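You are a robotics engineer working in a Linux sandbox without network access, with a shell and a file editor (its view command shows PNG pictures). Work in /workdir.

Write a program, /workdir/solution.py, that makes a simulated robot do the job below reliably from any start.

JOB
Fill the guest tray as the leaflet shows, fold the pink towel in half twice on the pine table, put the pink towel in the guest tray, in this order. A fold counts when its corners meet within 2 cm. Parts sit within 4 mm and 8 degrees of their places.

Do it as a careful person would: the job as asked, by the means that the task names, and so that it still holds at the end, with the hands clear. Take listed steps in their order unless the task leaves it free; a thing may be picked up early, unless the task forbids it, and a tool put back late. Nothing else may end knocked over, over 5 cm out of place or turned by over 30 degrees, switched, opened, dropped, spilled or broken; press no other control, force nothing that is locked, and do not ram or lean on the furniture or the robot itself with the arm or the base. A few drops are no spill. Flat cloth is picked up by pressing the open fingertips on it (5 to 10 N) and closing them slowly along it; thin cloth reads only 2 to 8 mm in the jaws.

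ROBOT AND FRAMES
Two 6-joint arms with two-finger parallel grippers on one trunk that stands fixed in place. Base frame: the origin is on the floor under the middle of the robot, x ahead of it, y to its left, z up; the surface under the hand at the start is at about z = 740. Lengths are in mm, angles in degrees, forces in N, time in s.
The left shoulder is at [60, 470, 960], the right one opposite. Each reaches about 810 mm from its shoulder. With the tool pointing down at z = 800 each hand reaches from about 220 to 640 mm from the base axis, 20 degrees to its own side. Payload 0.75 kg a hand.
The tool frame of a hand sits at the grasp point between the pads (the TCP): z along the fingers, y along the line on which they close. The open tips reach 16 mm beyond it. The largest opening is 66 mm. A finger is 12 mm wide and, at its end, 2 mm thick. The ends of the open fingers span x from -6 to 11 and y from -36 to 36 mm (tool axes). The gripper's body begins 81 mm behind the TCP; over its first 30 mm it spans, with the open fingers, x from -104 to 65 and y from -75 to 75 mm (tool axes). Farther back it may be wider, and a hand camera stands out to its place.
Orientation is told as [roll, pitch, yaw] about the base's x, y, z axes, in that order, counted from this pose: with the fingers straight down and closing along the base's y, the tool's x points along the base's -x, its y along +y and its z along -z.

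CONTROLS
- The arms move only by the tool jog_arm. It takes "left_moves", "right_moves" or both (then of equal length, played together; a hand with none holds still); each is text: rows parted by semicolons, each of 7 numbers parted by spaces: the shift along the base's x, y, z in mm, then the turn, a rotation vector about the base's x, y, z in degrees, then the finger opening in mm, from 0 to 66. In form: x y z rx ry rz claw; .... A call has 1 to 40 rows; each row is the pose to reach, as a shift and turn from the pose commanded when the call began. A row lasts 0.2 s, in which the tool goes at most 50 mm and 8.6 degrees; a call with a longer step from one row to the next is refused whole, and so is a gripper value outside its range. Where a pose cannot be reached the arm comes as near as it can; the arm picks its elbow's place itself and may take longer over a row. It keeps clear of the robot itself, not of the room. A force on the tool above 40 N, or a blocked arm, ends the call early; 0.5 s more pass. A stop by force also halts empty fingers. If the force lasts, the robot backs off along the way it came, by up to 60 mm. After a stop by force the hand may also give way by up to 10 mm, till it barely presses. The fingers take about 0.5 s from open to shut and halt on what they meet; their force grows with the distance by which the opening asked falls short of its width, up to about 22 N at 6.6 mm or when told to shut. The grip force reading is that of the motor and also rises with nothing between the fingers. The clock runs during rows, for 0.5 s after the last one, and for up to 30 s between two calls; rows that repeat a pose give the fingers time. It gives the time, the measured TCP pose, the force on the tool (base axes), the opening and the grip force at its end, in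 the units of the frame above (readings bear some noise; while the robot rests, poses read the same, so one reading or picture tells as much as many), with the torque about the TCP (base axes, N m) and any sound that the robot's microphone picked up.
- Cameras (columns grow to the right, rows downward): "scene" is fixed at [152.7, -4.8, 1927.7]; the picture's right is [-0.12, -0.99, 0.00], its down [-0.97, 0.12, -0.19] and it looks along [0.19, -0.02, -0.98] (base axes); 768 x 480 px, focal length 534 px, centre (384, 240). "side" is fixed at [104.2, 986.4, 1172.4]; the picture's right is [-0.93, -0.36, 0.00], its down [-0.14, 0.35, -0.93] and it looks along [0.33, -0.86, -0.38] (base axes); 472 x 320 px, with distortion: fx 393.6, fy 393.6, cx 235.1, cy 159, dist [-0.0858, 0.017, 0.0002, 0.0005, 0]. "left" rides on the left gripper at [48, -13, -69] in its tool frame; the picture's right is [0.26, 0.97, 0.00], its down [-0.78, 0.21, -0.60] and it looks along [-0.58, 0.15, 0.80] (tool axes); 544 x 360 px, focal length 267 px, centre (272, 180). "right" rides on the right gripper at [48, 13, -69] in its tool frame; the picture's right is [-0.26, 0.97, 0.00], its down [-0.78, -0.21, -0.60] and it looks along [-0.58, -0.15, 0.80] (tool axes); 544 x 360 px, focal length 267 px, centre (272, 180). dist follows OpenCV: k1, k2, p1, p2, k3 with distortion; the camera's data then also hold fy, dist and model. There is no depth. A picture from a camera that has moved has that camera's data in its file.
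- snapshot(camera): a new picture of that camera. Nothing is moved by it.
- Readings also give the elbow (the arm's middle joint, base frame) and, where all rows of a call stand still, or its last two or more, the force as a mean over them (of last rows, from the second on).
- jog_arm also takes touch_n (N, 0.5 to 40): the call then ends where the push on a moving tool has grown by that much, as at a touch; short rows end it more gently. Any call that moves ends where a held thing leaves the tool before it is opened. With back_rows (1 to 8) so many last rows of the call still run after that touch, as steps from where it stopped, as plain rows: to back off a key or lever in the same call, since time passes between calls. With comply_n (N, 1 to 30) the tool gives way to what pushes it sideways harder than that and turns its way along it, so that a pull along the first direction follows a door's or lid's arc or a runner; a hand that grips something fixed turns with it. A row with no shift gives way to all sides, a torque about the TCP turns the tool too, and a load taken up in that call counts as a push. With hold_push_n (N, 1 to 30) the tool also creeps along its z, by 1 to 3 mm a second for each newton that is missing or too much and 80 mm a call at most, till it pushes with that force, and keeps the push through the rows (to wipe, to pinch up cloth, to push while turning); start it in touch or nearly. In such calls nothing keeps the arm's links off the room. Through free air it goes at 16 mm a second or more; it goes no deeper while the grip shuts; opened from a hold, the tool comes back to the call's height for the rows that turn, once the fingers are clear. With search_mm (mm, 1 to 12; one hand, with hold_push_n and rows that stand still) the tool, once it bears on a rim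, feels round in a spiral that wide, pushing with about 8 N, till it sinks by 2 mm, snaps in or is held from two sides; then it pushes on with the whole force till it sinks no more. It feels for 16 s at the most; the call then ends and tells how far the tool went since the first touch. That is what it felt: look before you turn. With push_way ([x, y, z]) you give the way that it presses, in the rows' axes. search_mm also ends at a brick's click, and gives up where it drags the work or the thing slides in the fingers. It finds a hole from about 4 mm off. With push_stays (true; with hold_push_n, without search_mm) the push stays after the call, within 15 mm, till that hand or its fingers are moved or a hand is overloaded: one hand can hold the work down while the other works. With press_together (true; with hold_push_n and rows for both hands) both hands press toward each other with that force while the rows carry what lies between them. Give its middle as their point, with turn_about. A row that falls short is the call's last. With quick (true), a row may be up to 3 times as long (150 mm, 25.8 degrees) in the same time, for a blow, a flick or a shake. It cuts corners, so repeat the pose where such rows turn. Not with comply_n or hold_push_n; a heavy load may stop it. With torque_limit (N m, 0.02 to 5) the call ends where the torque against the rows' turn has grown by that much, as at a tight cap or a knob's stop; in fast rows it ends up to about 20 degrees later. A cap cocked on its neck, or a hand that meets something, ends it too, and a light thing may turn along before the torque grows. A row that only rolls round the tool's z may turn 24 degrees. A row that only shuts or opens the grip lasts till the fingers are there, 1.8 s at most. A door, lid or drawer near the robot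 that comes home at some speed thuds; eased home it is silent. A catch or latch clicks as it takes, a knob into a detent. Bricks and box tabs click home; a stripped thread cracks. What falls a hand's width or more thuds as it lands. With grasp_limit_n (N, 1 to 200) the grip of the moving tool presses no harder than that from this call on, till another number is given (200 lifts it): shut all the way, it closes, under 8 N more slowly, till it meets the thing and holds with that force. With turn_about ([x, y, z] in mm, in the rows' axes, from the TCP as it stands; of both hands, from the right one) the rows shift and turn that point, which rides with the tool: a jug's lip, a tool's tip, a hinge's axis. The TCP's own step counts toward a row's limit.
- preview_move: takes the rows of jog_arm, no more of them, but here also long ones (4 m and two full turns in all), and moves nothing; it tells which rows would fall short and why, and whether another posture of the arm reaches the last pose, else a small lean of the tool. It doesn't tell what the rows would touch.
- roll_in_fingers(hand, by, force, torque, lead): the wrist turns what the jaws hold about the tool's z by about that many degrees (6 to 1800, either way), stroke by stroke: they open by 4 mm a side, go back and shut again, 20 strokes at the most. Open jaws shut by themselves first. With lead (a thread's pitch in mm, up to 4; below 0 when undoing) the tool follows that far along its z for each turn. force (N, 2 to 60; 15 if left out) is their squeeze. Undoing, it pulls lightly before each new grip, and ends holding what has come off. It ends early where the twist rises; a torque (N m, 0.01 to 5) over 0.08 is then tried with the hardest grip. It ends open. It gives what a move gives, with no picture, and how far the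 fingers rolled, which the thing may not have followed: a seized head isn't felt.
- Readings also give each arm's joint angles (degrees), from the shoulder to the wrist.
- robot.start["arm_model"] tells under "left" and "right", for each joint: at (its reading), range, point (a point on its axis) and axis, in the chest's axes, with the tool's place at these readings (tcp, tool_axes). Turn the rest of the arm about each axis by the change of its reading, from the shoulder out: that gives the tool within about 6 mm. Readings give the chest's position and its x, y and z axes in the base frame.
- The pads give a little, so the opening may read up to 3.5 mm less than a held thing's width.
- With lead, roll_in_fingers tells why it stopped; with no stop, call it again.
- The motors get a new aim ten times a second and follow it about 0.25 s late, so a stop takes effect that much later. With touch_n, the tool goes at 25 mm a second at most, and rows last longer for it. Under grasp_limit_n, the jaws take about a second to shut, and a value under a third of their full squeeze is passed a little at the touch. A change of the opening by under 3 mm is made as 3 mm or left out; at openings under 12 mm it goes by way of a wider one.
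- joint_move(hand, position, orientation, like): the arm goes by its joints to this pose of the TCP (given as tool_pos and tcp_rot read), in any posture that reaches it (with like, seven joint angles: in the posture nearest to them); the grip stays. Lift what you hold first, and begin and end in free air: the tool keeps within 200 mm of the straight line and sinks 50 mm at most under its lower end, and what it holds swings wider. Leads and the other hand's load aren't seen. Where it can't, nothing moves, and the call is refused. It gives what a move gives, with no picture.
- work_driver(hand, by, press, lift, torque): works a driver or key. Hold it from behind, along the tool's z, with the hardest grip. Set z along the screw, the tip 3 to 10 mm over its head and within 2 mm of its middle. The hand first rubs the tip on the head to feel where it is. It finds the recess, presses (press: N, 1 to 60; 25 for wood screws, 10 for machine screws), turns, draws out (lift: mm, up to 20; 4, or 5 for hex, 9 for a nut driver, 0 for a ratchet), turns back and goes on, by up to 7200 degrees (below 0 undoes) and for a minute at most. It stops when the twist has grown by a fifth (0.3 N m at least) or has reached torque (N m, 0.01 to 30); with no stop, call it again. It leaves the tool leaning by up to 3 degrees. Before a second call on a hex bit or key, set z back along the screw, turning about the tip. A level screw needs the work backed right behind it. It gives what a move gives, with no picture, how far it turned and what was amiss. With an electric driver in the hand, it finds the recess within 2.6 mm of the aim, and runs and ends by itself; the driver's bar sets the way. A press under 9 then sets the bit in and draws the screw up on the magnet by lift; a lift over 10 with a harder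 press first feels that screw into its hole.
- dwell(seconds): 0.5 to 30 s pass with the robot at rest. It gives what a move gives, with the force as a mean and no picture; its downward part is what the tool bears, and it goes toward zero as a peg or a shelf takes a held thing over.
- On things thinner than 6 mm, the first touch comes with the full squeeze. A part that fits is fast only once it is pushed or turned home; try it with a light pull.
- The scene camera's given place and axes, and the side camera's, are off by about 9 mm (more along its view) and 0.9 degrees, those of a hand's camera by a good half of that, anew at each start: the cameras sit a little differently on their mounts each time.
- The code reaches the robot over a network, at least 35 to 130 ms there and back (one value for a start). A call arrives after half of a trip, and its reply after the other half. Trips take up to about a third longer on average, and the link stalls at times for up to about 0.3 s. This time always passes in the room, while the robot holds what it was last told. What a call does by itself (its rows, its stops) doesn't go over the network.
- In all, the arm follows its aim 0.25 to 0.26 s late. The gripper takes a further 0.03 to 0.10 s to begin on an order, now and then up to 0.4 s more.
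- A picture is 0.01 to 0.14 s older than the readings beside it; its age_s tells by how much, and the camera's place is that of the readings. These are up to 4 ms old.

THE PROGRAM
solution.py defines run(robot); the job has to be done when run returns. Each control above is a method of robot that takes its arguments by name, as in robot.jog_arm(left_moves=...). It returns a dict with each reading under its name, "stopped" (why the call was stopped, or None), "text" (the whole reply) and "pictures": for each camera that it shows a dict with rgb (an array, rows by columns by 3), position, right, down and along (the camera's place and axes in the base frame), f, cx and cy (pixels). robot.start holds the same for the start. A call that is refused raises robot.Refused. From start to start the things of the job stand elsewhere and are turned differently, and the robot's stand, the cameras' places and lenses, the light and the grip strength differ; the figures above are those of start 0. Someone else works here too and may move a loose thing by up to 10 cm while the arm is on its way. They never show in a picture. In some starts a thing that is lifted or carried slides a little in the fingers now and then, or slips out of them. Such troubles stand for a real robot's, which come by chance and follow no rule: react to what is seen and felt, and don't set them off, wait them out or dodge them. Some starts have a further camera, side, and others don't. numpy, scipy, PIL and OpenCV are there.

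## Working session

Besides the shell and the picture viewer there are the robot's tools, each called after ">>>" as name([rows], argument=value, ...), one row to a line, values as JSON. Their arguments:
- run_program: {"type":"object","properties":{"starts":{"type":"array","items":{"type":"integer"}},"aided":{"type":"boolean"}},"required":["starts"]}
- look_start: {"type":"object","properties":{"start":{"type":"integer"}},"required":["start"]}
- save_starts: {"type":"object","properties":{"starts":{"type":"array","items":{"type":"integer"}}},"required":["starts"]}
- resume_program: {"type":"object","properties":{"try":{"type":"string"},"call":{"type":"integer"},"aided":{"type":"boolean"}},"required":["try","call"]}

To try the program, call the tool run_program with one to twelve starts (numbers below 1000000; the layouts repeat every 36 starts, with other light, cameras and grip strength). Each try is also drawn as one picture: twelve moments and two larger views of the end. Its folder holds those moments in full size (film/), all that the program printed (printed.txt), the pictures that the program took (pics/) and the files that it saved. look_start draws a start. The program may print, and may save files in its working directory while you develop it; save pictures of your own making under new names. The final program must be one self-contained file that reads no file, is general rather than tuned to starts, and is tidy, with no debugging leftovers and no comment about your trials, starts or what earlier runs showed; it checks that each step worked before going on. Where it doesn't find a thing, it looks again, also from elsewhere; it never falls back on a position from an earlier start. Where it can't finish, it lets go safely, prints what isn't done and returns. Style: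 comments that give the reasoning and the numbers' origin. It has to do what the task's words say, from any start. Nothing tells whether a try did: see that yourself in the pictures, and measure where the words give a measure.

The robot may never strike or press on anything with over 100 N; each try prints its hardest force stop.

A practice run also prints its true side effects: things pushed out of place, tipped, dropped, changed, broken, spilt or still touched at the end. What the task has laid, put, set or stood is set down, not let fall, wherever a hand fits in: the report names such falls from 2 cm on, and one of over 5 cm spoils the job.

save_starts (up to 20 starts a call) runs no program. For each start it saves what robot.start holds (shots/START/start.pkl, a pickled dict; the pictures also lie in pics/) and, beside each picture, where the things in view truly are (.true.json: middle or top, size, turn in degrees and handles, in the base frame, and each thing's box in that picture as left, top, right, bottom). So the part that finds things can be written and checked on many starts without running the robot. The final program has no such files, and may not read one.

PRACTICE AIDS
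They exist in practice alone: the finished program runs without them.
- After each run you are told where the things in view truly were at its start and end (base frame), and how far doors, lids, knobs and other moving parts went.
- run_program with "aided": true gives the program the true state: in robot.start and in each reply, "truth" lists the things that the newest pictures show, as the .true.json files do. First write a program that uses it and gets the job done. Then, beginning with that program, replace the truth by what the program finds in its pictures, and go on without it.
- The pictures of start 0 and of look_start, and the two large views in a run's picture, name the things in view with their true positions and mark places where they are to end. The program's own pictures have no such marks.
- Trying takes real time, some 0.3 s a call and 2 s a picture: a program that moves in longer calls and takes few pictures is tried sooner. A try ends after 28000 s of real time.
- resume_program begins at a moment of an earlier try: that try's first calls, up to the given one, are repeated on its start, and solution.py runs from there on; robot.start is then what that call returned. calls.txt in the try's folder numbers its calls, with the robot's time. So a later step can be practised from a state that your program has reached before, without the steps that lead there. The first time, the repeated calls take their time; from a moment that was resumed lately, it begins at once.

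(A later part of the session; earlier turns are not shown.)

>>> run_program(starts=[109,112,138,141,144,147,150,153,155,158,161,164], aided=true)

```text
start 109: the program ran to its end; ended at 410 s after 273 calls; force stops 0; side effects: none; picture: runs/084_start109/film.png
truly, at the start (base frame, mm): soap dish middle [330.0, 393.0, 750.0], turned 160.0 degrees; guest soap middle [630.0, 375.0, 752.0], turned 109.0 degrees; tumbler middle [612.0, 119.0, 784.0], turned 130.0 degrees; guest lotion middle [288.0, 227.0, 780.0], turned -5.0 degrees; guest shampoo middle [355.0, 212.0, 780.0], turned 168.0 degrees; pink towel middle [447.0, -31.0, 760.0], its own corners [[339.0, -60.0, 743.0], [439.0, -106.0, 743.0], [590.0, -128.0, 743.0], [355.0, -52.0, 793.0]], 28% lying open; pine table top [615.0, -100.0, 740.0], turned -90.0 degrees; guest tray top [445.0, -338.0, 745.0], turned -90.0 degrees
truly, at the end (base frame, mm): soap dish middle [368.0, -482.0, 755.0], turned 90.0 degrees; guest soap middle [366.0, -481.0, 761.0], turned -91.0 degrees; tumbler middle [534.0, -482.0, 789.0], turned 86.0 degrees; guest lotion middle [277.0, 190.0, 755.0], turned -16.0 degrees; guest shampoo middle [368.0, 178.0, 755.0], turned -158.0 degrees; pink towel middle [447.0, -31.0, 760.0], its own corners [[339.0, -60.0, 743.0], [439.0, -106.0, 743.0], [590.0, -128.0, 743.0], [355.0, -52.0, 793.0]], 28% lying open; pine table top [615.0, -100.0, 740.0], turned -90.0 degrees; guest tray top [445.0, -338.0, 745.0], turned -90.0 degrees; guest tray middle [445.0, -385.0, 752.0], turned -90.0 degrees
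FAILED the guest shampoo is not in its place: the guest shampoo is not where it was

start 112: the program ran to its end; ended at 1442 s after 768 calls; force stops 0; side effects: none; picture: runs/084_start112/film.png
truly, at the start (base frame, mm): soap dish middle [551.0, 453.0, 750.0], turned 176.0 degrees; guest soap middle [316.0, 325.0, 752.0], turned 105.0 degrees; tumbler middle [638.0, 233.0, 784.0], turned 129.0 degrees; guest lotion middle [389.0, 279.0, 780.0], turned -3.0 degrees; guest shampoo middle [430.0, 379.0, 780.0], turned -54.0 degrees; pink towel middle [373.0, 56.0, 760.0], its own corners [[255.0, 74.0, 743.0], [342.0, -9.0, 743.0], [492.0, -76.0, 743.0], [277.0, 60.0, 775.0]], 29% lying open; pine table top [565.0, 0.0, 740.0], turned -90.0 degrees; guest tray top [395.0, -238.0, 745.0], turned -90.0 degrees; guest tray middle [395.0, -285.0, 752.0], turned -90.0 degrees
truly, at the end (base frame, mm): soap dish middle [319.0, -381.0, 755.0], turned -90.0 degrees; guest soap middle [319.0, -381.0, 761.0], turned 93.0 degrees; tumbler middle [486.0, -381.0, 789.0], turned 17.0 degrees; guest lotion middle [407.0, -360.0, 784.0], turned 4.0 degrees; guest shampoo middle [409.0, -403.0, 784.0], turned -154.0 degrees; pink towel middle [392.0, -229.0, 757.0], its own corners [[294.0, -168.0, 748.0], [280.0, -166.0, 752.0], [280.0, -169.0, 759.0], [293.0, -171.0, 766.0]], 27% lying open; pine table top [565.0, 0.0, 740.0], turned -90.0 degrees; guest tray top [395.0, -238.0, 745.0], turned -90.0 degrees
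done 1442.3

start 138: the program ran to its end; ended at 1528 s after 816 calls; force stops 0; side effects: none; picture: runs/084_start138/film.png
truly, at the start (base frame, mm): soap dish middle [310.0, 323.0, 750.0], turned 13.0 degrees; guest soap middle [568.0, 314.0, 752.0], turned -67.0 degrees; tumbler middle [431.0, 268.0, 784.0], turned -153.0 degrees; guest lotion middle [455.0, 416.0, 780.0], turned 109.0 degrees; guest shampoo middle [481.0, 147.0, 780.0], turned 124.0 degrees; pink towel middle [455.0, 20.0, 761.0], its own corners [[345.0, 0.0, 743.0], [424.0, -50.0, 747.0], [599.0, -49.0, 749.0], [367.0, 20.0, 807.0]], 26% lying open; pine table top [565.0, -50.0, 740.0], turned -90.0 degrees; guest tray top [395.0, -288.0, 745.0], turned -90.0 degrees; guest tray middle [395.0, -335.0, 752.0], turned -90.0 degrees
truly, at the end (base frame, mm): soap dish middle [318.0, -431.0, 755.0], turned -90.0 degrees; guest soap middle [316.0, -432.0, 761.0], turned 88.0 degrees; tumbler middle [487.0, -432.0, 789.0], turned -93.0 degrees; guest lotion middle [407.0, -410.0, 784.0], turned 60.0 degrees; guest shampoo middle [407.0, -452.0, 784.0], turned 138.0 degrees; pink towel middle [389.0, -273.0, 757.0], its own corners [[278.0, -214.0, 752.0], [294.0, -211.0, 748.0], [289.0, -213.0, 765.0], [273.0, -219.0, 756.0]], 27% lying open; pine table top [565.0, -50.0, 740.0], turned -90.0 degrees; guest tray top [395.0, -288.0, 745.0], turned -90.0 degrees; guest tray middle [395.0, -335.0, 752.0], turned -90.0 degrees
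done 1527.8

start 141: the program ran to its end; ended at 215 s after 127 calls; force stops 0; side effects: none; picture: runs/084_start141/film.png
truly, at the start (base frame, mm): soap dish middle [404.0, 342.0, 750.0], turned -146.0 degrees; guest soap middle [668.0, 273.0, 752.0], turned -70.0 degrees; tumbler middle [513.0, 388.0, 784.0], turned 21.0 degrees; guest lotion middle [670.0, 358.0, 780.0], turned -163.0 degrees; guest shampoo middle [525.0, 164.0, 780.0], turned 116.0 degrees; pink towel middle [458.0, 51.0, 761.0], its own corners [[368.0, -19.0, 743.0], [472.0, -28.0, 749.0], [612.0, -25.0, 743.0], [384.0, 11.0, 804.0]], 26% lying open; pine table top [615.0, -50.0, 740.0], turned -90.0 degrees; guest tray top [445.0, -288.0, 745.0], turned -90.0 degrees; guest tray middle [445.0, -335.0, 752.0], turned -90.0 degrees
truly, at the end (base frame, mm): soap dish middle [327.0, -140.0, 768.0], turned -69.0 degrees; guest soap middle [668.0, 273.0, 752.0], turned -70.0 degrees; tumbler middle [513.0, 388.0, 784.0], turned 21.0 degrees; guest lotion middle [670.0, 358.0, 780.0], turned -163.0 degrees; guest shampoo middle [525.0, 164.0, 780.0], turned 116.0 degrees; pink towel middle [458.0, 51.0, 761.0], its own corners [[368.0, -19.0, 743.0], [472.0, -28.0, 749.0], [612.0, -25.0, 743.0], [384.0, 11.0, 804.0]], 26% lying open; pine table top [615.0, -50.0, 740.0], turned -90.0 degrees; guest tray top [445.0, -288.0, 745.0], turned -90.0 degrees
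FAILED the soap dish is not in its place: no way was found to take it to the tray

start 144: the program ran to its end; ended at 1557 s after 804 calls; force stops 0; side effects: none; picture: runs/084_start144/film.png
truly, at the start (base frame, mm): soap dish middle [553.0, 412.0, 750.0], turned -57.0 degrees; guest soap middle [324.0, 491.0, 752.0], turned -140.0 degrees; tumbler middle [402.0, 358.0, 784.0], turned -111.0 degrees; guest lotion middle [524.0, 261.0, 780.0], turned 113.0 degrees; guest shampoo middle [289.0, 252.0, 780.0], turned 27.0 degrees; pink towel middle [425.0, 7.0, 761.0], its own corners [[326.0, -53.0, 743.0], [418.0, -70.0, 750.0], [562.0, -88.0, 743.0], [343.0, -20.0, 802.0]], 28% lying open; pine table top [565.0, -50.0, 740.0], turned -90.0 degrees; guest tray top [395.0, -288.0, 745.0], turned -90.0 degrees; guest tray middle [395.0, -335.0, 752.0], turned -90.0 degrees
truly, at the end (base frame, mm): soap dish middle [317.0, -431.0, 755.0], turned 90.0 degrees; guest soap middle [316.0, -430.0, 761.0], turned 89.0 degrees; tumbler middle [484.0, -428.0, 789.0], turned 137.0 degrees; guest lotion middle [406.0, -409.0, 784.0], turned 81.0 degrees; guest shampoo middle [406.0, -451.0, 784.0], turned -55.0 degrees; pink towel middle [389.0, -274.0, 757.0], its own corners [[277.0, -226.0, 766.0], [269.0, -222.0, 758.0], [279.0, -223.0, 753.0], [293.0, -219.0, 748.0]], 26% lying open; pine table top [565.0, -50.0, 740.0], turned -90.0 degrees; guest tray top [396.0, -286.0, 745.0], turned -90.0 degrees; guest tray middle [395.0, -333.0, 752.0], turned -90.0 degrees
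done 1557.2

start 147: the program ran to its end; ended at 1330 s after 745 calls; force stops 3, the hardest at 42 N; side effects: none; picture: runs/084_start147/film.png
truly, at the start (base frame, mm): soap dish middle [626.0, 257.0, 750.0], turned 169.0 degrees; guest soap middle [342.0, 129.0, 752.0], turned 140.0 degrees; tumbler middle [400.0, 285.0, 784.0], turned -171.0 degrees; guest lotion middle [578.0, 171.0, 780.0], turned 19.0 degrees; guest shampoo middle [442.0, 390.0, 780.0], turned 36.0 degrees; pink towel middle [508.0, -75.0, 761.0], its own corners [[404.0, -126.0, 743.0], [497.0, -150.0, 748.0], [650.0, -168.0, 743.0], [432.0, -102.0, 803.0]], 28% lying open; pine table top [615.0, -150.0, 740.0], turned -90.0 degrees; guest tray top [445.0, -388.0, 745.0], turned -90.0 degrees
truly, at the end (base frame, mm): soap dish middle [367.0, -533.0, 755.0], turned 90.0 degrees; guest soap middle [366.0, -533.0, 761.0], turned 90.0 degrees; tumbler middle [534.0, -531.0, 789.0], turned 83.0 degrees; guest lotion middle [456.0, -510.0, 784.0], turned -150.0 degrees; guest shampoo middle [457.0, -553.0, 784.0], turned -50.0 degrees; pink towel middle [441.0, -380.0, 757.0], its own corners [[323.0, -325.0, 748.0], [345.0, -311.0, 748.0], [367.0, -336.0, 765.0], [318.0, -341.0, 754.0]], 28% lying open; pine table top [615.0, -150.0, 740.0], turned -90.0 degrees; guest tray top [445.0, -388.0, 745.0], turned -90.0 degrees; guest tray middle [445.0, -435.0, 752.0], turned -90.0 degrees
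CRASH RuntimeError('time')

start 150: the program ran to its end; ended at 1427 s after 796 calls; force stops 0; side effects: none; picture: runs/084_start150/film.png
truly, at the start (base frame, mm): soap dish middle [654.0, 171.0, 750.0], turned -135.0 degrees; guest soap middle [427.0, 270.0, 752.0], turned 16.0 degrees; tumbler middle [703.0, 428.0, 784.0], turned -175.0 degrees; guest lotion middle [391.0, 538.0, 780.0], turned 104.0 degrees; guest shampoo middle [459.0, 412.0, 780.0], turned 170.0 degrees; pink towel middle [422.0, 75.0, 761.0], its own corners [[304.0, 38.0, 743.0], [414.0, -2.0, 743.0], [576.0, -14.0, 747.0], [328.0, 52.0, 785.0]], 28% lying open; pine table top [565.0, 0.0, 740.0], turned -90.0 degrees; guest tray top [395.0, -238.0, 745.0], turned -90.0 degrees; guest tray middle [395.0, -285.0, 752.0], turned -90.0 degrees
truly, at the end (base frame, mm): soap dish middle [317.0, -382.0, 755.0], turned -90.0 degrees; guest soap middle [316.0, -382.0, 761.0], turned -90.0 degrees; tumbler middle [486.0, -380.0, 789.0], turned 86.0 degrees; guest lotion middle [407.0, -361.0, 784.0], turned 53.0 degrees; guest shampoo middle [408.0, -403.0, 784.0], turned 60.0 degrees; pink towel middle [390.0, 89.0, 753.0], its own corners [[344.0, -23.0, 753.0], [337.0, -15.0, 744.0], [337.0, -9.0, 772.0], [339.0, -24.0, 762.0]], 27% lying open; pine table top [565.0, 0.0, 740.0], turned -90.0 degrees; guest tray top [395.0, -238.0, 745.0], turned -90.0 degrees
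CRASH RuntimeError('time')

start 153: the program ran to its end; ended at 155 s after 111 calls; force stops 0; side effects: none; picture: runs/084_start153/film.png
truly, at the start (base frame, mm): soap dish middle [343.0, 332.0, 750.0], turned 120.0 degrees; guest soap middle [460.0, 273.0, 752.0], turned 13.0 degrees; tumbler middle [580.0, 172.0, 784.0], turned 54.0 degrees; guest lotion middle [520.0, 100.0, 780.0], turned 3.0 degrees; guest shampoo middle [354.0, 156.0, 780.0], turned 180.0 degrees; pink towel middle [494.0, -70.0, 761.0], its own corners [[411.0, -148.0, 743.0], [507.0, -143.0, 747.0], [657.0, -103.0, 744.0], [426.0, -133.0, 801.0]], 27% lying open; pine table top [615.0, -100.0, 740.0], turned -90.0 degrees; guest tray top [445.0, -338.0, 745.0], turned -90.0 degrees; guest tray middle [445.0, -385.0, 752.0], turned -90.0 degrees
truly, at the end (base frame, mm): soap dish middle [318.0, 154.0, 770.0], turned 24.0 degrees; guest soap middle [460.0, 273.0, 752.0], turned 13.0 degrees; tumbler middle [580.0, 172.0, 784.0], turned 54.0 degrees; guest lotion middle [520.0, 100.0, 780.0], turned 3.0 degrees; guest shampoo middle [353.0, 156.0, 780.0], turned 178.0 degrees; pink towel middle [494.0, -70.0, 761.0], its own corners [[411.0, -148.0, 743.0], [507.0, -143.0, 747.0], [657.0, -103.0, 744.0], [426.0, -133.0, 801.0]], 27% lying open; pine table top [615.0, -100.0, 740.0], turned -90.0 degrees; guest tray top [445.0, -338.0, 745.0], turned -90.0 degrees; guest tray middle [445.0, -385.0, 752.0], turned -90.0 degrees
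FAILED the soap dish is not in its place: the soap dish is not where it was

start 155: the program ran to its end; ended at 1351 s after 746 calls; force stops 0; side effects: none; picture: runs/084_start155/film.png
truly, at the start (base frame, mm): soap dish middle [422.0, 241.0, 750.0], turned -94.0 degrees; guest soap middle [464.0, 489.0, 752.0], turned 149.0 degrees; tumbler middle [542.0, 189.0, 784.0], turned -94.0 degrees; guest lotion middle [351.0, 309.0, 780.0], turned 138.0 degrees; guest shampoo middle [559.0, 289.0, 780.0], turned 134.0 degrees; pink towel middle [459.0, -15.0, 762.0], its own corners [[350.0, -48.0, 743.0], [449.0, -90.0, 743.0], [609.0, -107.0, 743.0], [364.0, -36.0, 792.0]], 28% lying open; pine table top [565.0, -50.0, 740.0], turned -90.0 degrees; guest tray top [395.0, -288.0, 745.0], turned -90.0 degrees; guest tray middle [395.0, -335.0, 752.0], turned -90.0 degrees
truly, at the end (base frame, mm): soap dish middle [318.0, -430.0, 755.0], turned 90.0 degrees; guest soap middle [318.0, -431.0, 761.0], turned -90.0 degrees; tumbler middle [484.0, -431.0, 789.0], turned 168.0 degrees; guest lotion middle [408.0, -409.0, 784.0], turned 110.0 degrees; guest shampoo middle [408.0, -452.0, 784.0], turned -137.0 degrees; pink towel middle [392.0, -282.0, 759.0], its own corners [[295.0, -225.0, 748.0], [287.0, -227.0, 753.0], [277.0, -224.0, 759.0], [282.0, -223.0, 769.0]], 26% lying open; pine table top [565.0, -50.0, 740.0], turned -90.0 degrees; guest tray top [395.0, -288.0, 745.0], turned -90.0 degrees; guest tray middle [395.0, -335.0, 752.0], turned -90.0 degrees
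done 1350.6

start 158: the program ran to its end; ended at 1477 s after 789 calls; force stops 0; side effects: none; picture: runs/084_start158/film.png
truly, at the start (base frame, mm): soap dish middle [336.0, 212.0, 750.0], turned 73.0 degrees; guest soap middle [424.0, 420.0, 752.0], turned -76.0 degrees; tumbler middle [401.0, 309.0, 784.0], turned -52.0 degrees; guest lotion middle [695.0, 355.0, 780.0], turned 141.0 degrees; guest shampoo middle [540.0, 217.0, 780.0], turned 171.0 degrees; pink towel middle [411.0, 11.0, 759.0], its own corners [[298.0, -9.0, 743.0], [397.0, -64.0, 745.0], [550.0, -92.0, 743.0], [314.0, -15.0, 772.0]], 28% lying open; pine table top [565.0, -50.0, 740.0], turned -90.0 degrees; guest tray top [395.0, -288.0, 745.0], turned -90.0 degrees; guest tray middle [395.0, -335.0, 752.0], turned -90.0 degrees
truly, at the end (base frame, mm): soap dish middle [318.0, -431.0, 755.0], turned -90.0 degrees; guest soap middle [318.0, -431.0, 761.0], turned 90.0 degrees; tumbler middle [485.0, -431.0, 789.0], turned -166.0 degrees; guest lotion middle [409.0, -409.0, 784.0], turned 154.0 degrees; guest shampoo middle [406.0, -452.0, 784.0], turned 44.0 degrees; pink towel middle [388.0, 92.0, 755.0], its own corners [[333.0, -15.0, 746.0], [339.0, -4.0, 743.0], [334.0, -10.0, 787.0], [329.0, 28.0, 754.0]], 25% lying open; pine table top [565.0, -50.0, 740.0], turned -90.0 degrees; guest tray top [395.0, -288.0, 745.0], turned -90.0 degrees; guest tray middle [395.0, -335.0, 752.0], turned -90.0 degrees
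CRASH RuntimeError('time')

start 161: the program ran to its end; ended at 1339 s after 747 calls; force stops 1, the hardest at 40 N; side effects: none; picture: runs/084_start161/film.png
truly, at the start (base frame, mm): soap dish middle [345.0, 375.0, 750.0], turned -123.0 degrees; guest soap middle [619.0, 364.0, 752.0], turned 56.0 degrees; tumbler middle [459.0, 219.0, 784.0], turned 71.0 degrees; guest lotion middle [510.0, 147.0, 780.0], turned -8.0 degrees; guest shampoo middle [476.0, 393.0, 780.0], turned -126.0 degrees; pink towel middle [467.0, -37.0, 761.0], its own corners [[353.0, -37.0, 743.0], [431.0, -99.0, 743.0], [594.0, -144.0, 743.0], [367.0, -37.0, 792.0]], 28% lying open; pine table top [615.0, -100.0, 740.0], turned -90.0 degrees; guest tray top [445.0, -338.0, 745.0], turned -90.0 degrees; guest tray middle [445.0, -385.0, 752.0], turned -90.0 degrees
truly, at the end (base frame, mm): soap dish middle [367.0, -480.0, 755.0], turned 90.0 degrees; guest soap middle [367.0, -481.0, 761.0], turned 91.0 degrees; tumbler middle [534.0, -481.0, 789.0], turned -52.0 degrees; guest lotion middle [458.0, -460.0, 784.0], turned -82.0 degrees; guest shampoo middle [457.0, -502.0, 784.0], turned 162.0 degrees; pink towel middle [508.0, 229.0, 756.0], its own corners [[514.0, 401.0, 780.0], [466.0, 407.0, 743.0], [425.0, 206.0, 743.0], [520.0, -6.0, 743.0]], 36% lying open; pine table top [615.0, -100.0, 740.0], turned -90.0 degrees; guest tray top [445.0, -338.0, 745.0], turned -90.0 degrees; guest tray middle [445.0, -385.0, 752.0], turned -90.0 degrees
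CRASH RuntimeError('time')

start 164: the program ran to its end; ended at 1691 s after 871 calls; force stops 1, the hardest at 40 N; side effects: none; picture: runs/084_start164/film.png
truly, at the start (base frame, mm): soap dish middle [540.0, 261.0, 750.0], turned -103.0 degrees; guest soap middle [346.0, 387.0, 752.0], turned -87.0 degrees; tumbler middle [612.0, 397.0, 784.0], turned 82.0 degrees; guest lotion middle [711.0, 291.0, 780.0], turned -129.0 degrees; guest shampoo middle [528.0, 412.0, 780.0], turned 126.0 degrees; pink towel middle [426.0, 56.0, 761.0], its own corners [[324.0, 9.0, 743.0], [413.0, -20.0, 752.0], [558.0, -41.0, 746.0], [343.0, 44.0, 798.0]], 27% lying open; pine table top [615.0, 0.0, 740.0], turned -90.0 degrees; guest tray top [445.0, -238.0, 745.0], turned -90.0 degrees; guest tray middle [445.0, -285.0, 752.0], turned -90.0 degrees
truly, at the end (base frame, mm): soap dish middle [366.0, -381.0, 755.0], turned 91.0 degrees; guest soap middle [364.0, -382.0, 761.0], turned 90.0 degrees; tumbler middle [533.0, -378.0, 789.0], turned 4.0 degrees; guest lotion middle [456.0, -357.0, 784.0], turned 179.0 degrees; guest shampoo middle [456.0, -403.0, 784.0], turned 4.0 degrees; pink towel middle [444.0, -226.0, 757.0], its own corners [[339.0, -175.0, 748.0], [334.0, -174.0, 754.0], [331.0, -171.0, 761.0], [340.0, -168.0, 768.0]], 27% lying open; pine table top [615.0, 0.0, 740.0], turned -90.0 degrees; guest tray top [441.0, -237.0, 745.0], turned -89.0 degrees
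done 1691.2
```

```bash
cd /workdir; cat src/50_parts.py
```

```text
# --------------------------------------------------------------------------
# Filling the tray
# --------------------------------------------------------------------------

# The leaflet's order. For each part: its width in the jaws, and the height at
# which the pads take it, so that the tips stay over the rim of its seat.
PARTS = {"soap dish": (56, 17.5), "guest soap": (40, 20), "tumbler": (56, 62),
         "guest shampoo": (30, 48), "guest lotion": (30, 48)}
OBLONG = ("soap dish", "guest soap")
PAD = np.array([2.5, 0.0, 10.0])         # the middle of the pads' ends, in tool axes
DISH_FLOOR, DISH_WALL = 4.0, 3.2
# Spreads, in tool axes, of a thing just gripped and of one that may have slid or swung.
GRIPPED, SLID = (1, 0.7, 0.7, 0.7, 1, 1.5), (6, 1, 8, 2, 12, 3)
NUDGED = (1.5, 1.5, 0, 0, 0, 0.5)        # in base axes, of a thing that may have been touched


class Grasp:
    """A way to take a thing: the tool's pose in the thing's frame."""

    def __init__(self, cost, point, axes, width, opening):
        self.cost, self.point, self.width, self.opening = cost, np.array(point, float), width, opening
        self.local = (self.point - axes @ PAD, axes)

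    def tool(self, pose):
        return compose(pose, self.local)


class Filler:
    """Brings the parts to their seats. Only the right hand reaches the tray,
    so the left one sets a part down between the arms for it."""

    def __init__(self, table):
        self.table, self.rig, self.world = table, table.rig, table.world
        self.gripped = 0.0                   # the opening at which the last thing was taken
        self.spurned = []                    # the hand's headings at which this part would not go in
        self.done = set()                    # the parts that have been seen in their seats

    def seat(self, thing):
        """The thing that this one sits in, its pose there, and the seat's depth."""
        if thing.name == "guest soap":
            dish = self.table.things["soap dish"]
            return dish, compose(dish.pose(), (DISH_FLOOR * UP, np.eye(3))), 20 - DISH_FLOOR
        tray = self.table.tray
        return tray, compose(tray.pose(), (np.array([*POCKETS[thing.name][0], POCKET_Z]), np.eye(3))), BOARD_Z - POCKET_Z

    def is_seated(self, thing):
        """Judged at its top, which is what the pictures show and which tells a lean too."""
        if thing.name == "guest soap" and self.table.things["soap dish"].local is None:
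            return False
        p, axes = relative(self.seat(thing)[1], thing.pose())
        off = p + thing.solid[:, 2].max() * (axes[:, 2] - UP)
        askew = abs(wrap(heading(axes[:, 0]), 180)) if thing.name in OBLONG else 0
        lean = np.degrees(np.arccos(min(1, axes[2, 2])))
        # A round thing has 1.5 mm of play in its pocket; on the rim, its top would be 8 mm off or more.
        # Once a part has passed, only a gross change counts, as the scene camera errs by 3 mm.
        slack = 2 if thing in self.done else 1
        return max(norm(off[:2]), abs(off[2])) < slack * (3.2 if thing.name in OBLONG else 5) and max(askew, lean) < slack * 6

    def grasps(self, thing, final):
        """The ways to take a thing. For the seat they must be neat; for a
        handover an oblong thing may be taken askew, and the dish by a wall."""
        width, height = PARTS[thing.name]
        turns, tilts = range(0, 360, 180 if thing.name in OBLONG else 15), range(-16, 25 if final else 49, 8)
        if thing.name == "guest soap" and norm(thing.place - self.seat(thing)[1][0]) < 15:
            height, tilts = 24.5, (0,)       # in the dish, only its top can be had
        if not thing.upright:
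            # The jaws close level across it, and the tool leans one way to take it and the other way to stand it up.
            up = heading(thing.pose()[1][2])
            for side, tilt, along, out, opening in itertools.product((-1, 1), range(10, 81, 10), (0, 15), (0, 4), (OPEN, width + 12)):
                axes = tool_axes(up + 90 + 90 * side, side * tilt)
                point = (height - along) * UP + out * thing.pose()[1][2]
                if not final:
                    yield Grasp(0.3 * abs(tilt - 45) + along + 3 * out + 0.3 * (OPEN - opening), point, axes, width, min(opening, OPEN))
            return
        ways = [(0, turn, [0, 0, height], width, min(OPEN, width + 26)) for turn in turns]
        if not final and thing.name == "guest soap" and len(tilts) > 1:
            ways = [(abs(askew), turn + askew, [0, 0, 14], width, OPEN) for turn in turns for askew in range(-30, 31, 10)]
        if not final and thing.name == "soap dish":
            for turn, askew, side in itertools.product(range(0, 360, 90), range(-30, 31, 15), (-1, 1)):
                wall = toward(turn + 90) * side * (np.array([42.5, 28, 0]) - DISH_WALL / 2)
                ways.append((40 + abs(askew), turn + askew, wall + 16 * UP, DISH_WALL, 28))
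        for (cost, turn, point, width, opening), tilt in itertools.product(ways, tilts):
            yield Grasp(cost + 0.5 * abs(tilt - 3), point, tool_axes(turn, tilt), width, opening)

    def strain(self, hand, pose, opening, heights):
        """The cost of a tool pose: a twisted wrist, a stretched arm and things
        close by all count. It is infinite where the pose cannot be had."""
        if not (hand.can_reach(*pose) and hand.can_reach(*raised(pose, 50))):
            return np.inf
        q, points = hand.joints(*pose), gripper_points(hand, opening)
        blocked = [self.table.clearance(points, pose, level) < 3 for level in heights]
        if blocked[0]:
            return np.inf
        return 0.08 * abs(q[5]) + 0.1 * abs(q[3]) + 1.5 * max(0, 55 - q[2]) + 15 * sum(blocked)

    def surroundings(self, thing, seated):
        """Height maps with wider and wider margins. At its seat the fingers
        go in beside the walls, for which the heights in PARTS allow."""
        without = [thing, self.table.tray, self.seat(thing)[0]] if seated else [thing]
        # The towel gives way round a thing that has fallen onto it.
        heap = 0 if thing.dropped and self.world.heap[cells(thing.place)] else HEAP_HEIGHT
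        return [self.table.heights(without, margin, heap) for margin in (4, 8, 16, 28)]

    def turns(self, thing, pose):
        """The poses that are as good as this one."""
        return [(pose[0], pose[1] @ rot_z(turn)) for turn in range(0, 360, 180 if thing.name in OBLONG else 15)]

    def transfer(self, hand, thing, start, here, targets, there, final):
        """The cheapest way for a hand to take a thing from the pose `start`
        to one of the (cost, pose) targets: its cost, the grasp and the target."""
        best, onward = (np.inf, None, None), {}
        costs = [(grasp.cost + self.strain(hand, grasp.tool(start), grasp.opening, here), grasp)
                 for grasp in self.grasps(thing, final)]
        for cost, grasp in sorted(costs, key=lambda pair: pair[0]):
            if cost + min([np.inf] + [more for more, _ in targets]) >= best[0]:
                break
            # How a round thing is put down depends on the tool's lean alone.
            key = grasp if thing.name in OBLONG else round(grasp.local[1][2, 0], 2)
            if key not in onward:
                onward[key] = min(((more + self.strain(hand, grasp.tool(pose), grasp.width + 10, there), pose)
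                                   for more, target in targets for pose in self.turns(thing, target)), key=lambda pair: pair[0])
            if cost + onward[key][0] < best[0]:
                best = (cost + onward[key][0], grasp, onward[key][1])
        return best

    def plan(self, thing):
        """The next move for this thing: the hand, what it takes, its grasp, and
        where it sets that down, which is None for the seat."""
        left, right = self.rig.hands
        seat = self.seat(thing)[1]
        at_seat, around = self.surroundings(thing, True), self.surroundings(thing, False)
        here = at_seat if norm(thing.place - seat[0]) < 15 and thing.upright else around
        cost, grasp, _ = self.transfer(right, thing, thing.pose(), here, [(0, seat)], at_seat, True)
        if cost < 90:
            return right, thing, grasp, None
        plans = [(cost, right, grasp, None)]
        spots = [(place, rot_z(right.bearing(place) + turn)) for place in self.free_spots(thing, (left, right), 45)
                 for turn in ((-40, 0, 40) if thing.name in OBLONG else (0,))]
        spots = [(self.transfer(right, thing, spot, around, [(20, seat)], at_seat, True)[0], spot) for spot in spots]
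        plans += [(cost, hand, grasp, spot) for hand in (left, right)
                  for cost, grasp, spot in [self.transfer(hand, thing, thing.pose(), here, spots, around, False)]]
        cost, hand, grasp, spot = min(plans, key=lambda plan: plan[0])
        if cost < np.inf:
            return hand, thing, grasp, spot
        # Another part is in the way: the nearest one is moved to where there is room.
        loose = [other for other in map(self.table.things.get, PARTS)
                 if other is not thing and other.local is not None and not self.is_seated(other)]
        for other in sorted(loose, key=lambda other: norm(other.place - thing.place)):
            around = self.surroundings(other, False)
            for hand in (left, right):
                spots = [(0, (place, rot_z(other.yaw))) for place in self.free_spots(other, (hand,), 110, 0.1)]
                cost, grasp, spot = self.transfer(hand, other, other.pose(), around, spots, around, False)
                if cost < np.inf and norm(other.place - thing.place) < 220:
                    return hand, other, grasp, spot
        raise Failed("no way was found to take it to the tray")

    def free_spots(self, thing, hands, wanted, nearby=0.0):
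        """Some places on the bare table that these hands reach, if possible with
        so much room. `nearby` is the cost of each millimetre from the thing."""
        table = self.table
        room = CELL * ndimage.distance_transform_edt(table.top & (table.heights([thing], 0) == TABLE_Z))
        room -= np.linalg.norm(thing.solid[:, :2], axis=1).max()
        cost = np.where(room < 8, np.inf, 2 * np.maximum(wanted - room, 0))
        cost += nearby * np.linalg.norm(GROUND - thing.place, axis=-1)
        for hand in hands:
            # The upright tool reaches 570 mm, a leaning one 690.
            away = np.linalg.norm(GROUND[..., :2] - hand.shoulder[:2], axis=-1)
            cost += np.where((away > 690) | (away < 260), np.inf, np.maximum(away - 530, 0))
        spots = []
        while len(spots) < 5 and cost.min() < np.inf:
            spots.append(GROUND[np.unravel_index(cost.argmin(), cost.shape)])
            cost[np.linalg.norm(GROUND - spots[-1], axis=-1) < 40] = np.inf
        return spots

    def glance(self, hand, thing=None):
        """Look with this hand and fit all that stands about, but for `thing`."""
        view = self.world.look(hand.name)
        fitted = [other for other in self.table.things.values()
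                  if other is not thing and other.local is not None and not other.holder
                  and self.world.fit(view, other, least=0.12 if other is self.table.tray else 0.35)]
        return view, fitted

    def pick(self, hand, thing, grasp):
        """Close in on the thing, looking twice on the way, and lift it."""
        rig, world = self.rig, self.world
        planned = thing.pose()
        pose = grasp.tool(planned)
        over = thing.corners()[:, 2].max() - (pose[0] + pose[1] @ PAD)[2] + 16
        self.table.travel({hand: (pose[0] + (over + 10) * UP - 45 * pose[1][:, 2], pose[1], grasp.opening)})
        for height in (over, 0):
            view, _ = self.glance(hand, thing)
            if not self.table.follow(view, thing, thing.place):
                thing.local = None
                raise Failed("the %s is not where it was" % thing.name)
            if norm(thing.place - planned[0]) > 25 or thing.pose()[1][:, 2] @ planned[1][:, 2] < 0.9:
                raise Failed("the %s has been moved" % thing.name)
            if self.is_seated(thing):
                self.done.add(thing)
                raise Failed("the %s looks seated from close by, but not from afar" % thing.name)
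            pose = grasp.tool(thing.pose())
            if height == 0:
                rig.settle(hand, raised(pose, over), max(1.5, (grasp.opening - grasp.width) / 5))
            rig.move({hand: [raised(pose, height)]}, 18)
        rig.settle(hand, pose, 1.5, 2)
        rig.expect({hand: pose})
        # Gently up to the thing, then with the full force.
        rig.play({hand: [(*hand.pose(), opening) for opening in (*np.linspace(hand.opening, grasp.width - 2, 4)[1:], 0)]}, False)
        thing.handled = True
        if not max(1.5, grasp.width - 4.5) < hand.width < 1.3 * grasp.width + 3:
            world.loosen([thing], NUDGED)
            raise Failed("the fingers missed the %s" % thing.name)
        # The jaws have centred it between them and, unless they stay wide, squared it to them.
        p, axes = relative(hand.pose(), thing.pose())
        taken = p + axes @ grasp.point
        if thing.name in OBLONG and hand.width < grasp.width + 1.5:
            axes = rot_vec(wrap(heading(axes.T @ [0, 1, 0]), 90) * axes[:, 2]) @ axes
        thing.local, thing.holder = (taken * [1, 0, 1] - axes @ grasp.point, axes), hand
        world.doubt(thing, GRIPPED)
        self.gripped = hand.width
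        rig.move({hand: [raised(hand.pose(), 15 if thing.upright else 40)]}, 8)
        self.check_hold(world.look(hand.name), thing)

    def check_hold(self, view, thing):
        """Make sure that the thing is still held, and fit it; a slide is allowed
        for only if it does not fit as it was."""
        hand, world = thing.holder, self.world
        if self.rig.stopped or hand.width < max(1.5, self.gripped - 6):
            raise Failed("the %s has slipped" % thing.name)
        first, cov = thing.local, world.cov.copy()
        for spread in (None, SLID):
            if spread:
                world.doubt(thing, spread)
            if world.fit(view, thing, 0.7):
                log('   hold',hand.width,relative(first,thing.local)[0],turn_between(first[1],thing.local[1]))
                return
        # Reflections can spoil part of the outline, and a wall grip hides most of it.
        world.cov = cov
        world.fit(view, thing, 0.4)
        log('   hold unseen',hand.width)

    def carrying(self, thing, target):
        """The tool pose that brings the held thing to the target pose."""
        return compose(target, inverse(thing.local))

    def carry(self, hand, thing, goal):
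        """Travel with a load in stages of 45 mm, feeling the grip after each: a
        bottle that has slid down to its cap would drag the tray along."""
        last = hand.pose()
        for corner in self.table.route(hand, goal, 13, self.table.heights(margin=16)) + [goal]:
            stages = rows_needed(last, corner, 45, 40)
            for k in range(1, stages + 1):
                if norm(corner[0] - last[0]) + norm(turn_between(last[1], corner[1])) > 2:
                    self.rig.move({hand: [blend(last, corner, k / stages)]}, 24)
                if self.rig.stopped or hand.width < max(1.5, self.gripped - 6):
                    raise Failed("the %s has slipped" % thing.name)
            last = corner
        self.rig.expect({hand: goal})

    def let_go(self, hand, thing, opening, fall=0.0):
        """Open where the thing stands, rise clear of it, and see it stand."""
        thing.local, thing.holder, held = (thing.place - fall * UP, rot_z(thing.yaw)), None, hand.width
        thing.dropped = False
        for _ in range(4):
            self.rig.grip({hand: min(OPEN, held + opening)}, relax=not fall)
            if hand.width > held + 2.5:
                break
            # The tips have wedged in the seat and would lift it: try 3 mm higher.
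            self.rig.grip({hand: 0})
            self.rig.move({hand: [raised(hand.pose(), 3)]})
        rise = thing.corners()[:, 2].max() - hand.place[2] + TIP
        self.rig.move({hand: [raised(hand.pose(), max(rise, 0) + 25)]}, 12)
        z, spread = self.world.footing(thing.place)
        if z == TABLE_Z:
            thing.local = (at_height(thing.place, z), thing.local[1])
        self.world.doubt(thing, np.minimum(spread, (4, 4, 2, 2, 2, 4)))
        self.table.follow(self.glance(hand, thing)[0], thing, thing.place)

    def set_down(self, hand, thing, spot):
        self.carry(hand, thing, raised(self.carrying(thing, spot), 15))
        self.check_hold(self.glance(hand)[0], thing)
        self.rig.move({hand: [raised(self.carrying(thing, spot), height) for height in (6, -3)]}, 6, free=False)
        self.let_go(hand, thing, 24)

    def insert(self, hand, thing):
        """Steer the thing over its seat by the hand's camera, which shows both, and lower it in."""
        rig, world, tray = self.rig, self.world, self.table.tray
        _, seat, depth = self.seat(thing)
        heights = self.surroundings(thing, True)
        # A shadow beside the tray can pass for its edge, so a new attempt is made with a new view.
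        turn = np.argmin([self.strain(hand, pose, hand.width + 10, heights)
                          + sum(20 for old in self.spurned if abs(wrap(heading(pose[1][:, 1]) - old)) < 40)
                          for pose in (self.carrying(thing, pose) for pose in self.turns(thing, seat))])
        inside = [tray] + [other for other in map(self.table.things.get, PARTS) if other.local is not None and self.is_seated(other)]

        def over(height, aside=0):
            p, axes = self.turns(thing, self.seat(thing)[1])[turn]
            return self.carrying(thing, (p + aside + height * UP, axes))

        def look():
            view, fitted = self.glance(hand)
            self.check_hold(view, thing)
            return fitted

        self.carry(hand, thing, over(max(depth + 14, 32)))
        if not set(inside) & set(look()):
            view = world.look("scene")
            if not any(world.fit(view, other) for other in inside):
                raise Failed("the tray is not where it was")
        for aside in [np.zeros(3)] * 3 + [1.6 * toward(angle) for angle in (180, 0, 60, 240, 120, 300)]:
            if not hand.can_reach(*over(0)) and norm(turn_between(over(0)[1], hand.axes)) > 4:
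                break    # it has swung in the jaws
            rig.approach(hand, over(depth + 3, aside))
            look()
            if rig.settle(hand, over(depth + 3, aside), 0.9) > 1.6:
                continue
            log('   above',relative(self.seat(thing)[1],thing.pose())[0])
            # Fingers that open below the seat's rim wedge in it, so the thing may have to fall a few millimetres.
            tips = -(thing.local[1].T @ (thing.local[0] - TIP * UP))[2]
            fall = max(0.0, depth + (5.5 if thing.name == "guest soap" else 2) - tips)
            # A first short way in tells whether it stands on the rim, before much force builds up.
            height = hand.place[2]
            rig.move({hand: [over(depth - 4, aside)]}, 2.5, free=False)
            log('   first',height-hand.place[2])
            if height - hand.place[2] > 4.2:
                rig.move({hand: [over(fall if fall > 2 else fall - 2.5, aside)]}, 3, free=fall > 2)
            world.loosen(inside, NUDGED)
            for other in inside[1:]:
                world.loosen([other], 0.2 * np.array(NUDGED))
            look()
            log('   down',relative(self.seat(thing)[1],thing.pose())[0],fall)
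            off = thing.place - self.seat(thing)[1][0]
            if norm(off[:2]) < 3 and off[2] < fall + (2.3 if thing.name == "soap dish" else 3.3):
                self.let_go(hand, thing, 5 if thing.name == "guest soap" else 7, fall)
                log('   released',relative(self.seat(thing)[1],thing.pose())[0])
                self.spurned = []
                return
        self.spurned.append(heading(hand.axes[:, 1]))
        raise Failed("the %s does not go into its seat" % thing.name)

    def put_aside(self, hand, thing):
        """Stand a held thing on the bare table, right below it if there is room."""
        if hand.width < self.gripped - 6:
            # Only a bottle's cap is that much narrower; its middle is 72 mm up.
            p, axes = thing.local
            thing.local = (p + axes[:, 2] * (axes[:, 2] @ (PAD - p) - 72), axes)
            self.gripped = hand.width
        heights = self.surroundings(thing, False)
        places = [at_height(thing.place, TABLE_Z)] + self.free_spots(thing, (hand,), 30, 0.5)
        spots = [(self.strain(hand, self.carrying(thing, pose), hand.width + 24, heights) + 0.5 * norm(place - thing.place), pose)
                 for place in places for pose in self.turns(thing, (place, rot_z(thing.yaw)))
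                 if self.table.clearance(thing.solid, raised(pose, 1), heights[1]) > 0 and self.table.top[cells(place)]]
        self.set_down(hand, thing, min(spots, key=lambda spot: spot[0])[1])

    def recover(self):
        """After a mishap: put down what is still held, and open."""
        for thing in self.table.things.values():
            hand = thing.holder
            if hand and hand.width > 1.5 and not self.rig.stopped:
                try:
                    self.put_aside(hand, thing)
                except (Failed, ValueError) as failure:
                    log('FAILED aside',failure)
            if thing.holder:
                thing.dropped = True
                z, spread = self.world.footing(thing.place, True)
                if hand.width > 1.5 and thing.upright and not self.rig.stopped:
                    self.rig.move({hand: [raised(hand.pose(), z - thing.place[2])]}, 6, free=False)
                thing.local, thing.holder = (at_height(thing.place, z), rot_z(thing.yaw)), None
                self.world.doubt(thing, spread)
        for hand in self.rig.hands:
            if hand.opening == 0:
                self.rig.grip({hand: min(OPEN, hand.width + 12)})

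    def bring(self, thing, seen):
        """Move a thing one step nearer to its seat."""
        if thing.dropped or not (seen and thing.upright):
            self.table.search(thing)
            if self.is_seated(thing):
                self.done.add(thing)
                return
        hand, taken, grasp, spot = self.plan(thing)
        log('PLAN',taken.name,hand.name,'tilt %.0f'%np.degrees(np.arccos(-grasp.local[1][2,2])),'w',grasp.width,'spot',spot and spot[0],'' if taken.upright else 'LYING')
        self.pick(hand, taken, grasp)
        if spot:
            self.set_down(hand, taken, spot)
        else:
            self.insert(hand, thing)

    def fill(self):
        """Work on the first part that is not in its seat, until all are."""
        parts, trouble, tries = list(map(self.table.things.get, PARTS)), "it keeps being moved", []
        while True:
            view = self.table.overview()
            seen = [thing for thing in self.table.things.values() if self.table.follow(view, thing)]
            loose = [thing for thing in parts if thing.local is None or not self.is_seated(thing)
                     or thing not in seen and thing not in self.done]
            self.done = set(parts) - set(loose)
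            if not loose:
                return
            tries.append(loose[0])
            if tries.count(loose[0]) > 12:
                raise Failed("the %s is not in its place: %s" % (loose[0].name, trouble))
            try:
                self.bring(loose[0], loose[0] in seen)
            except Failed as failure:
                trouble = str(failure)
                log('FAILED',trouble)
                self.recover()
```

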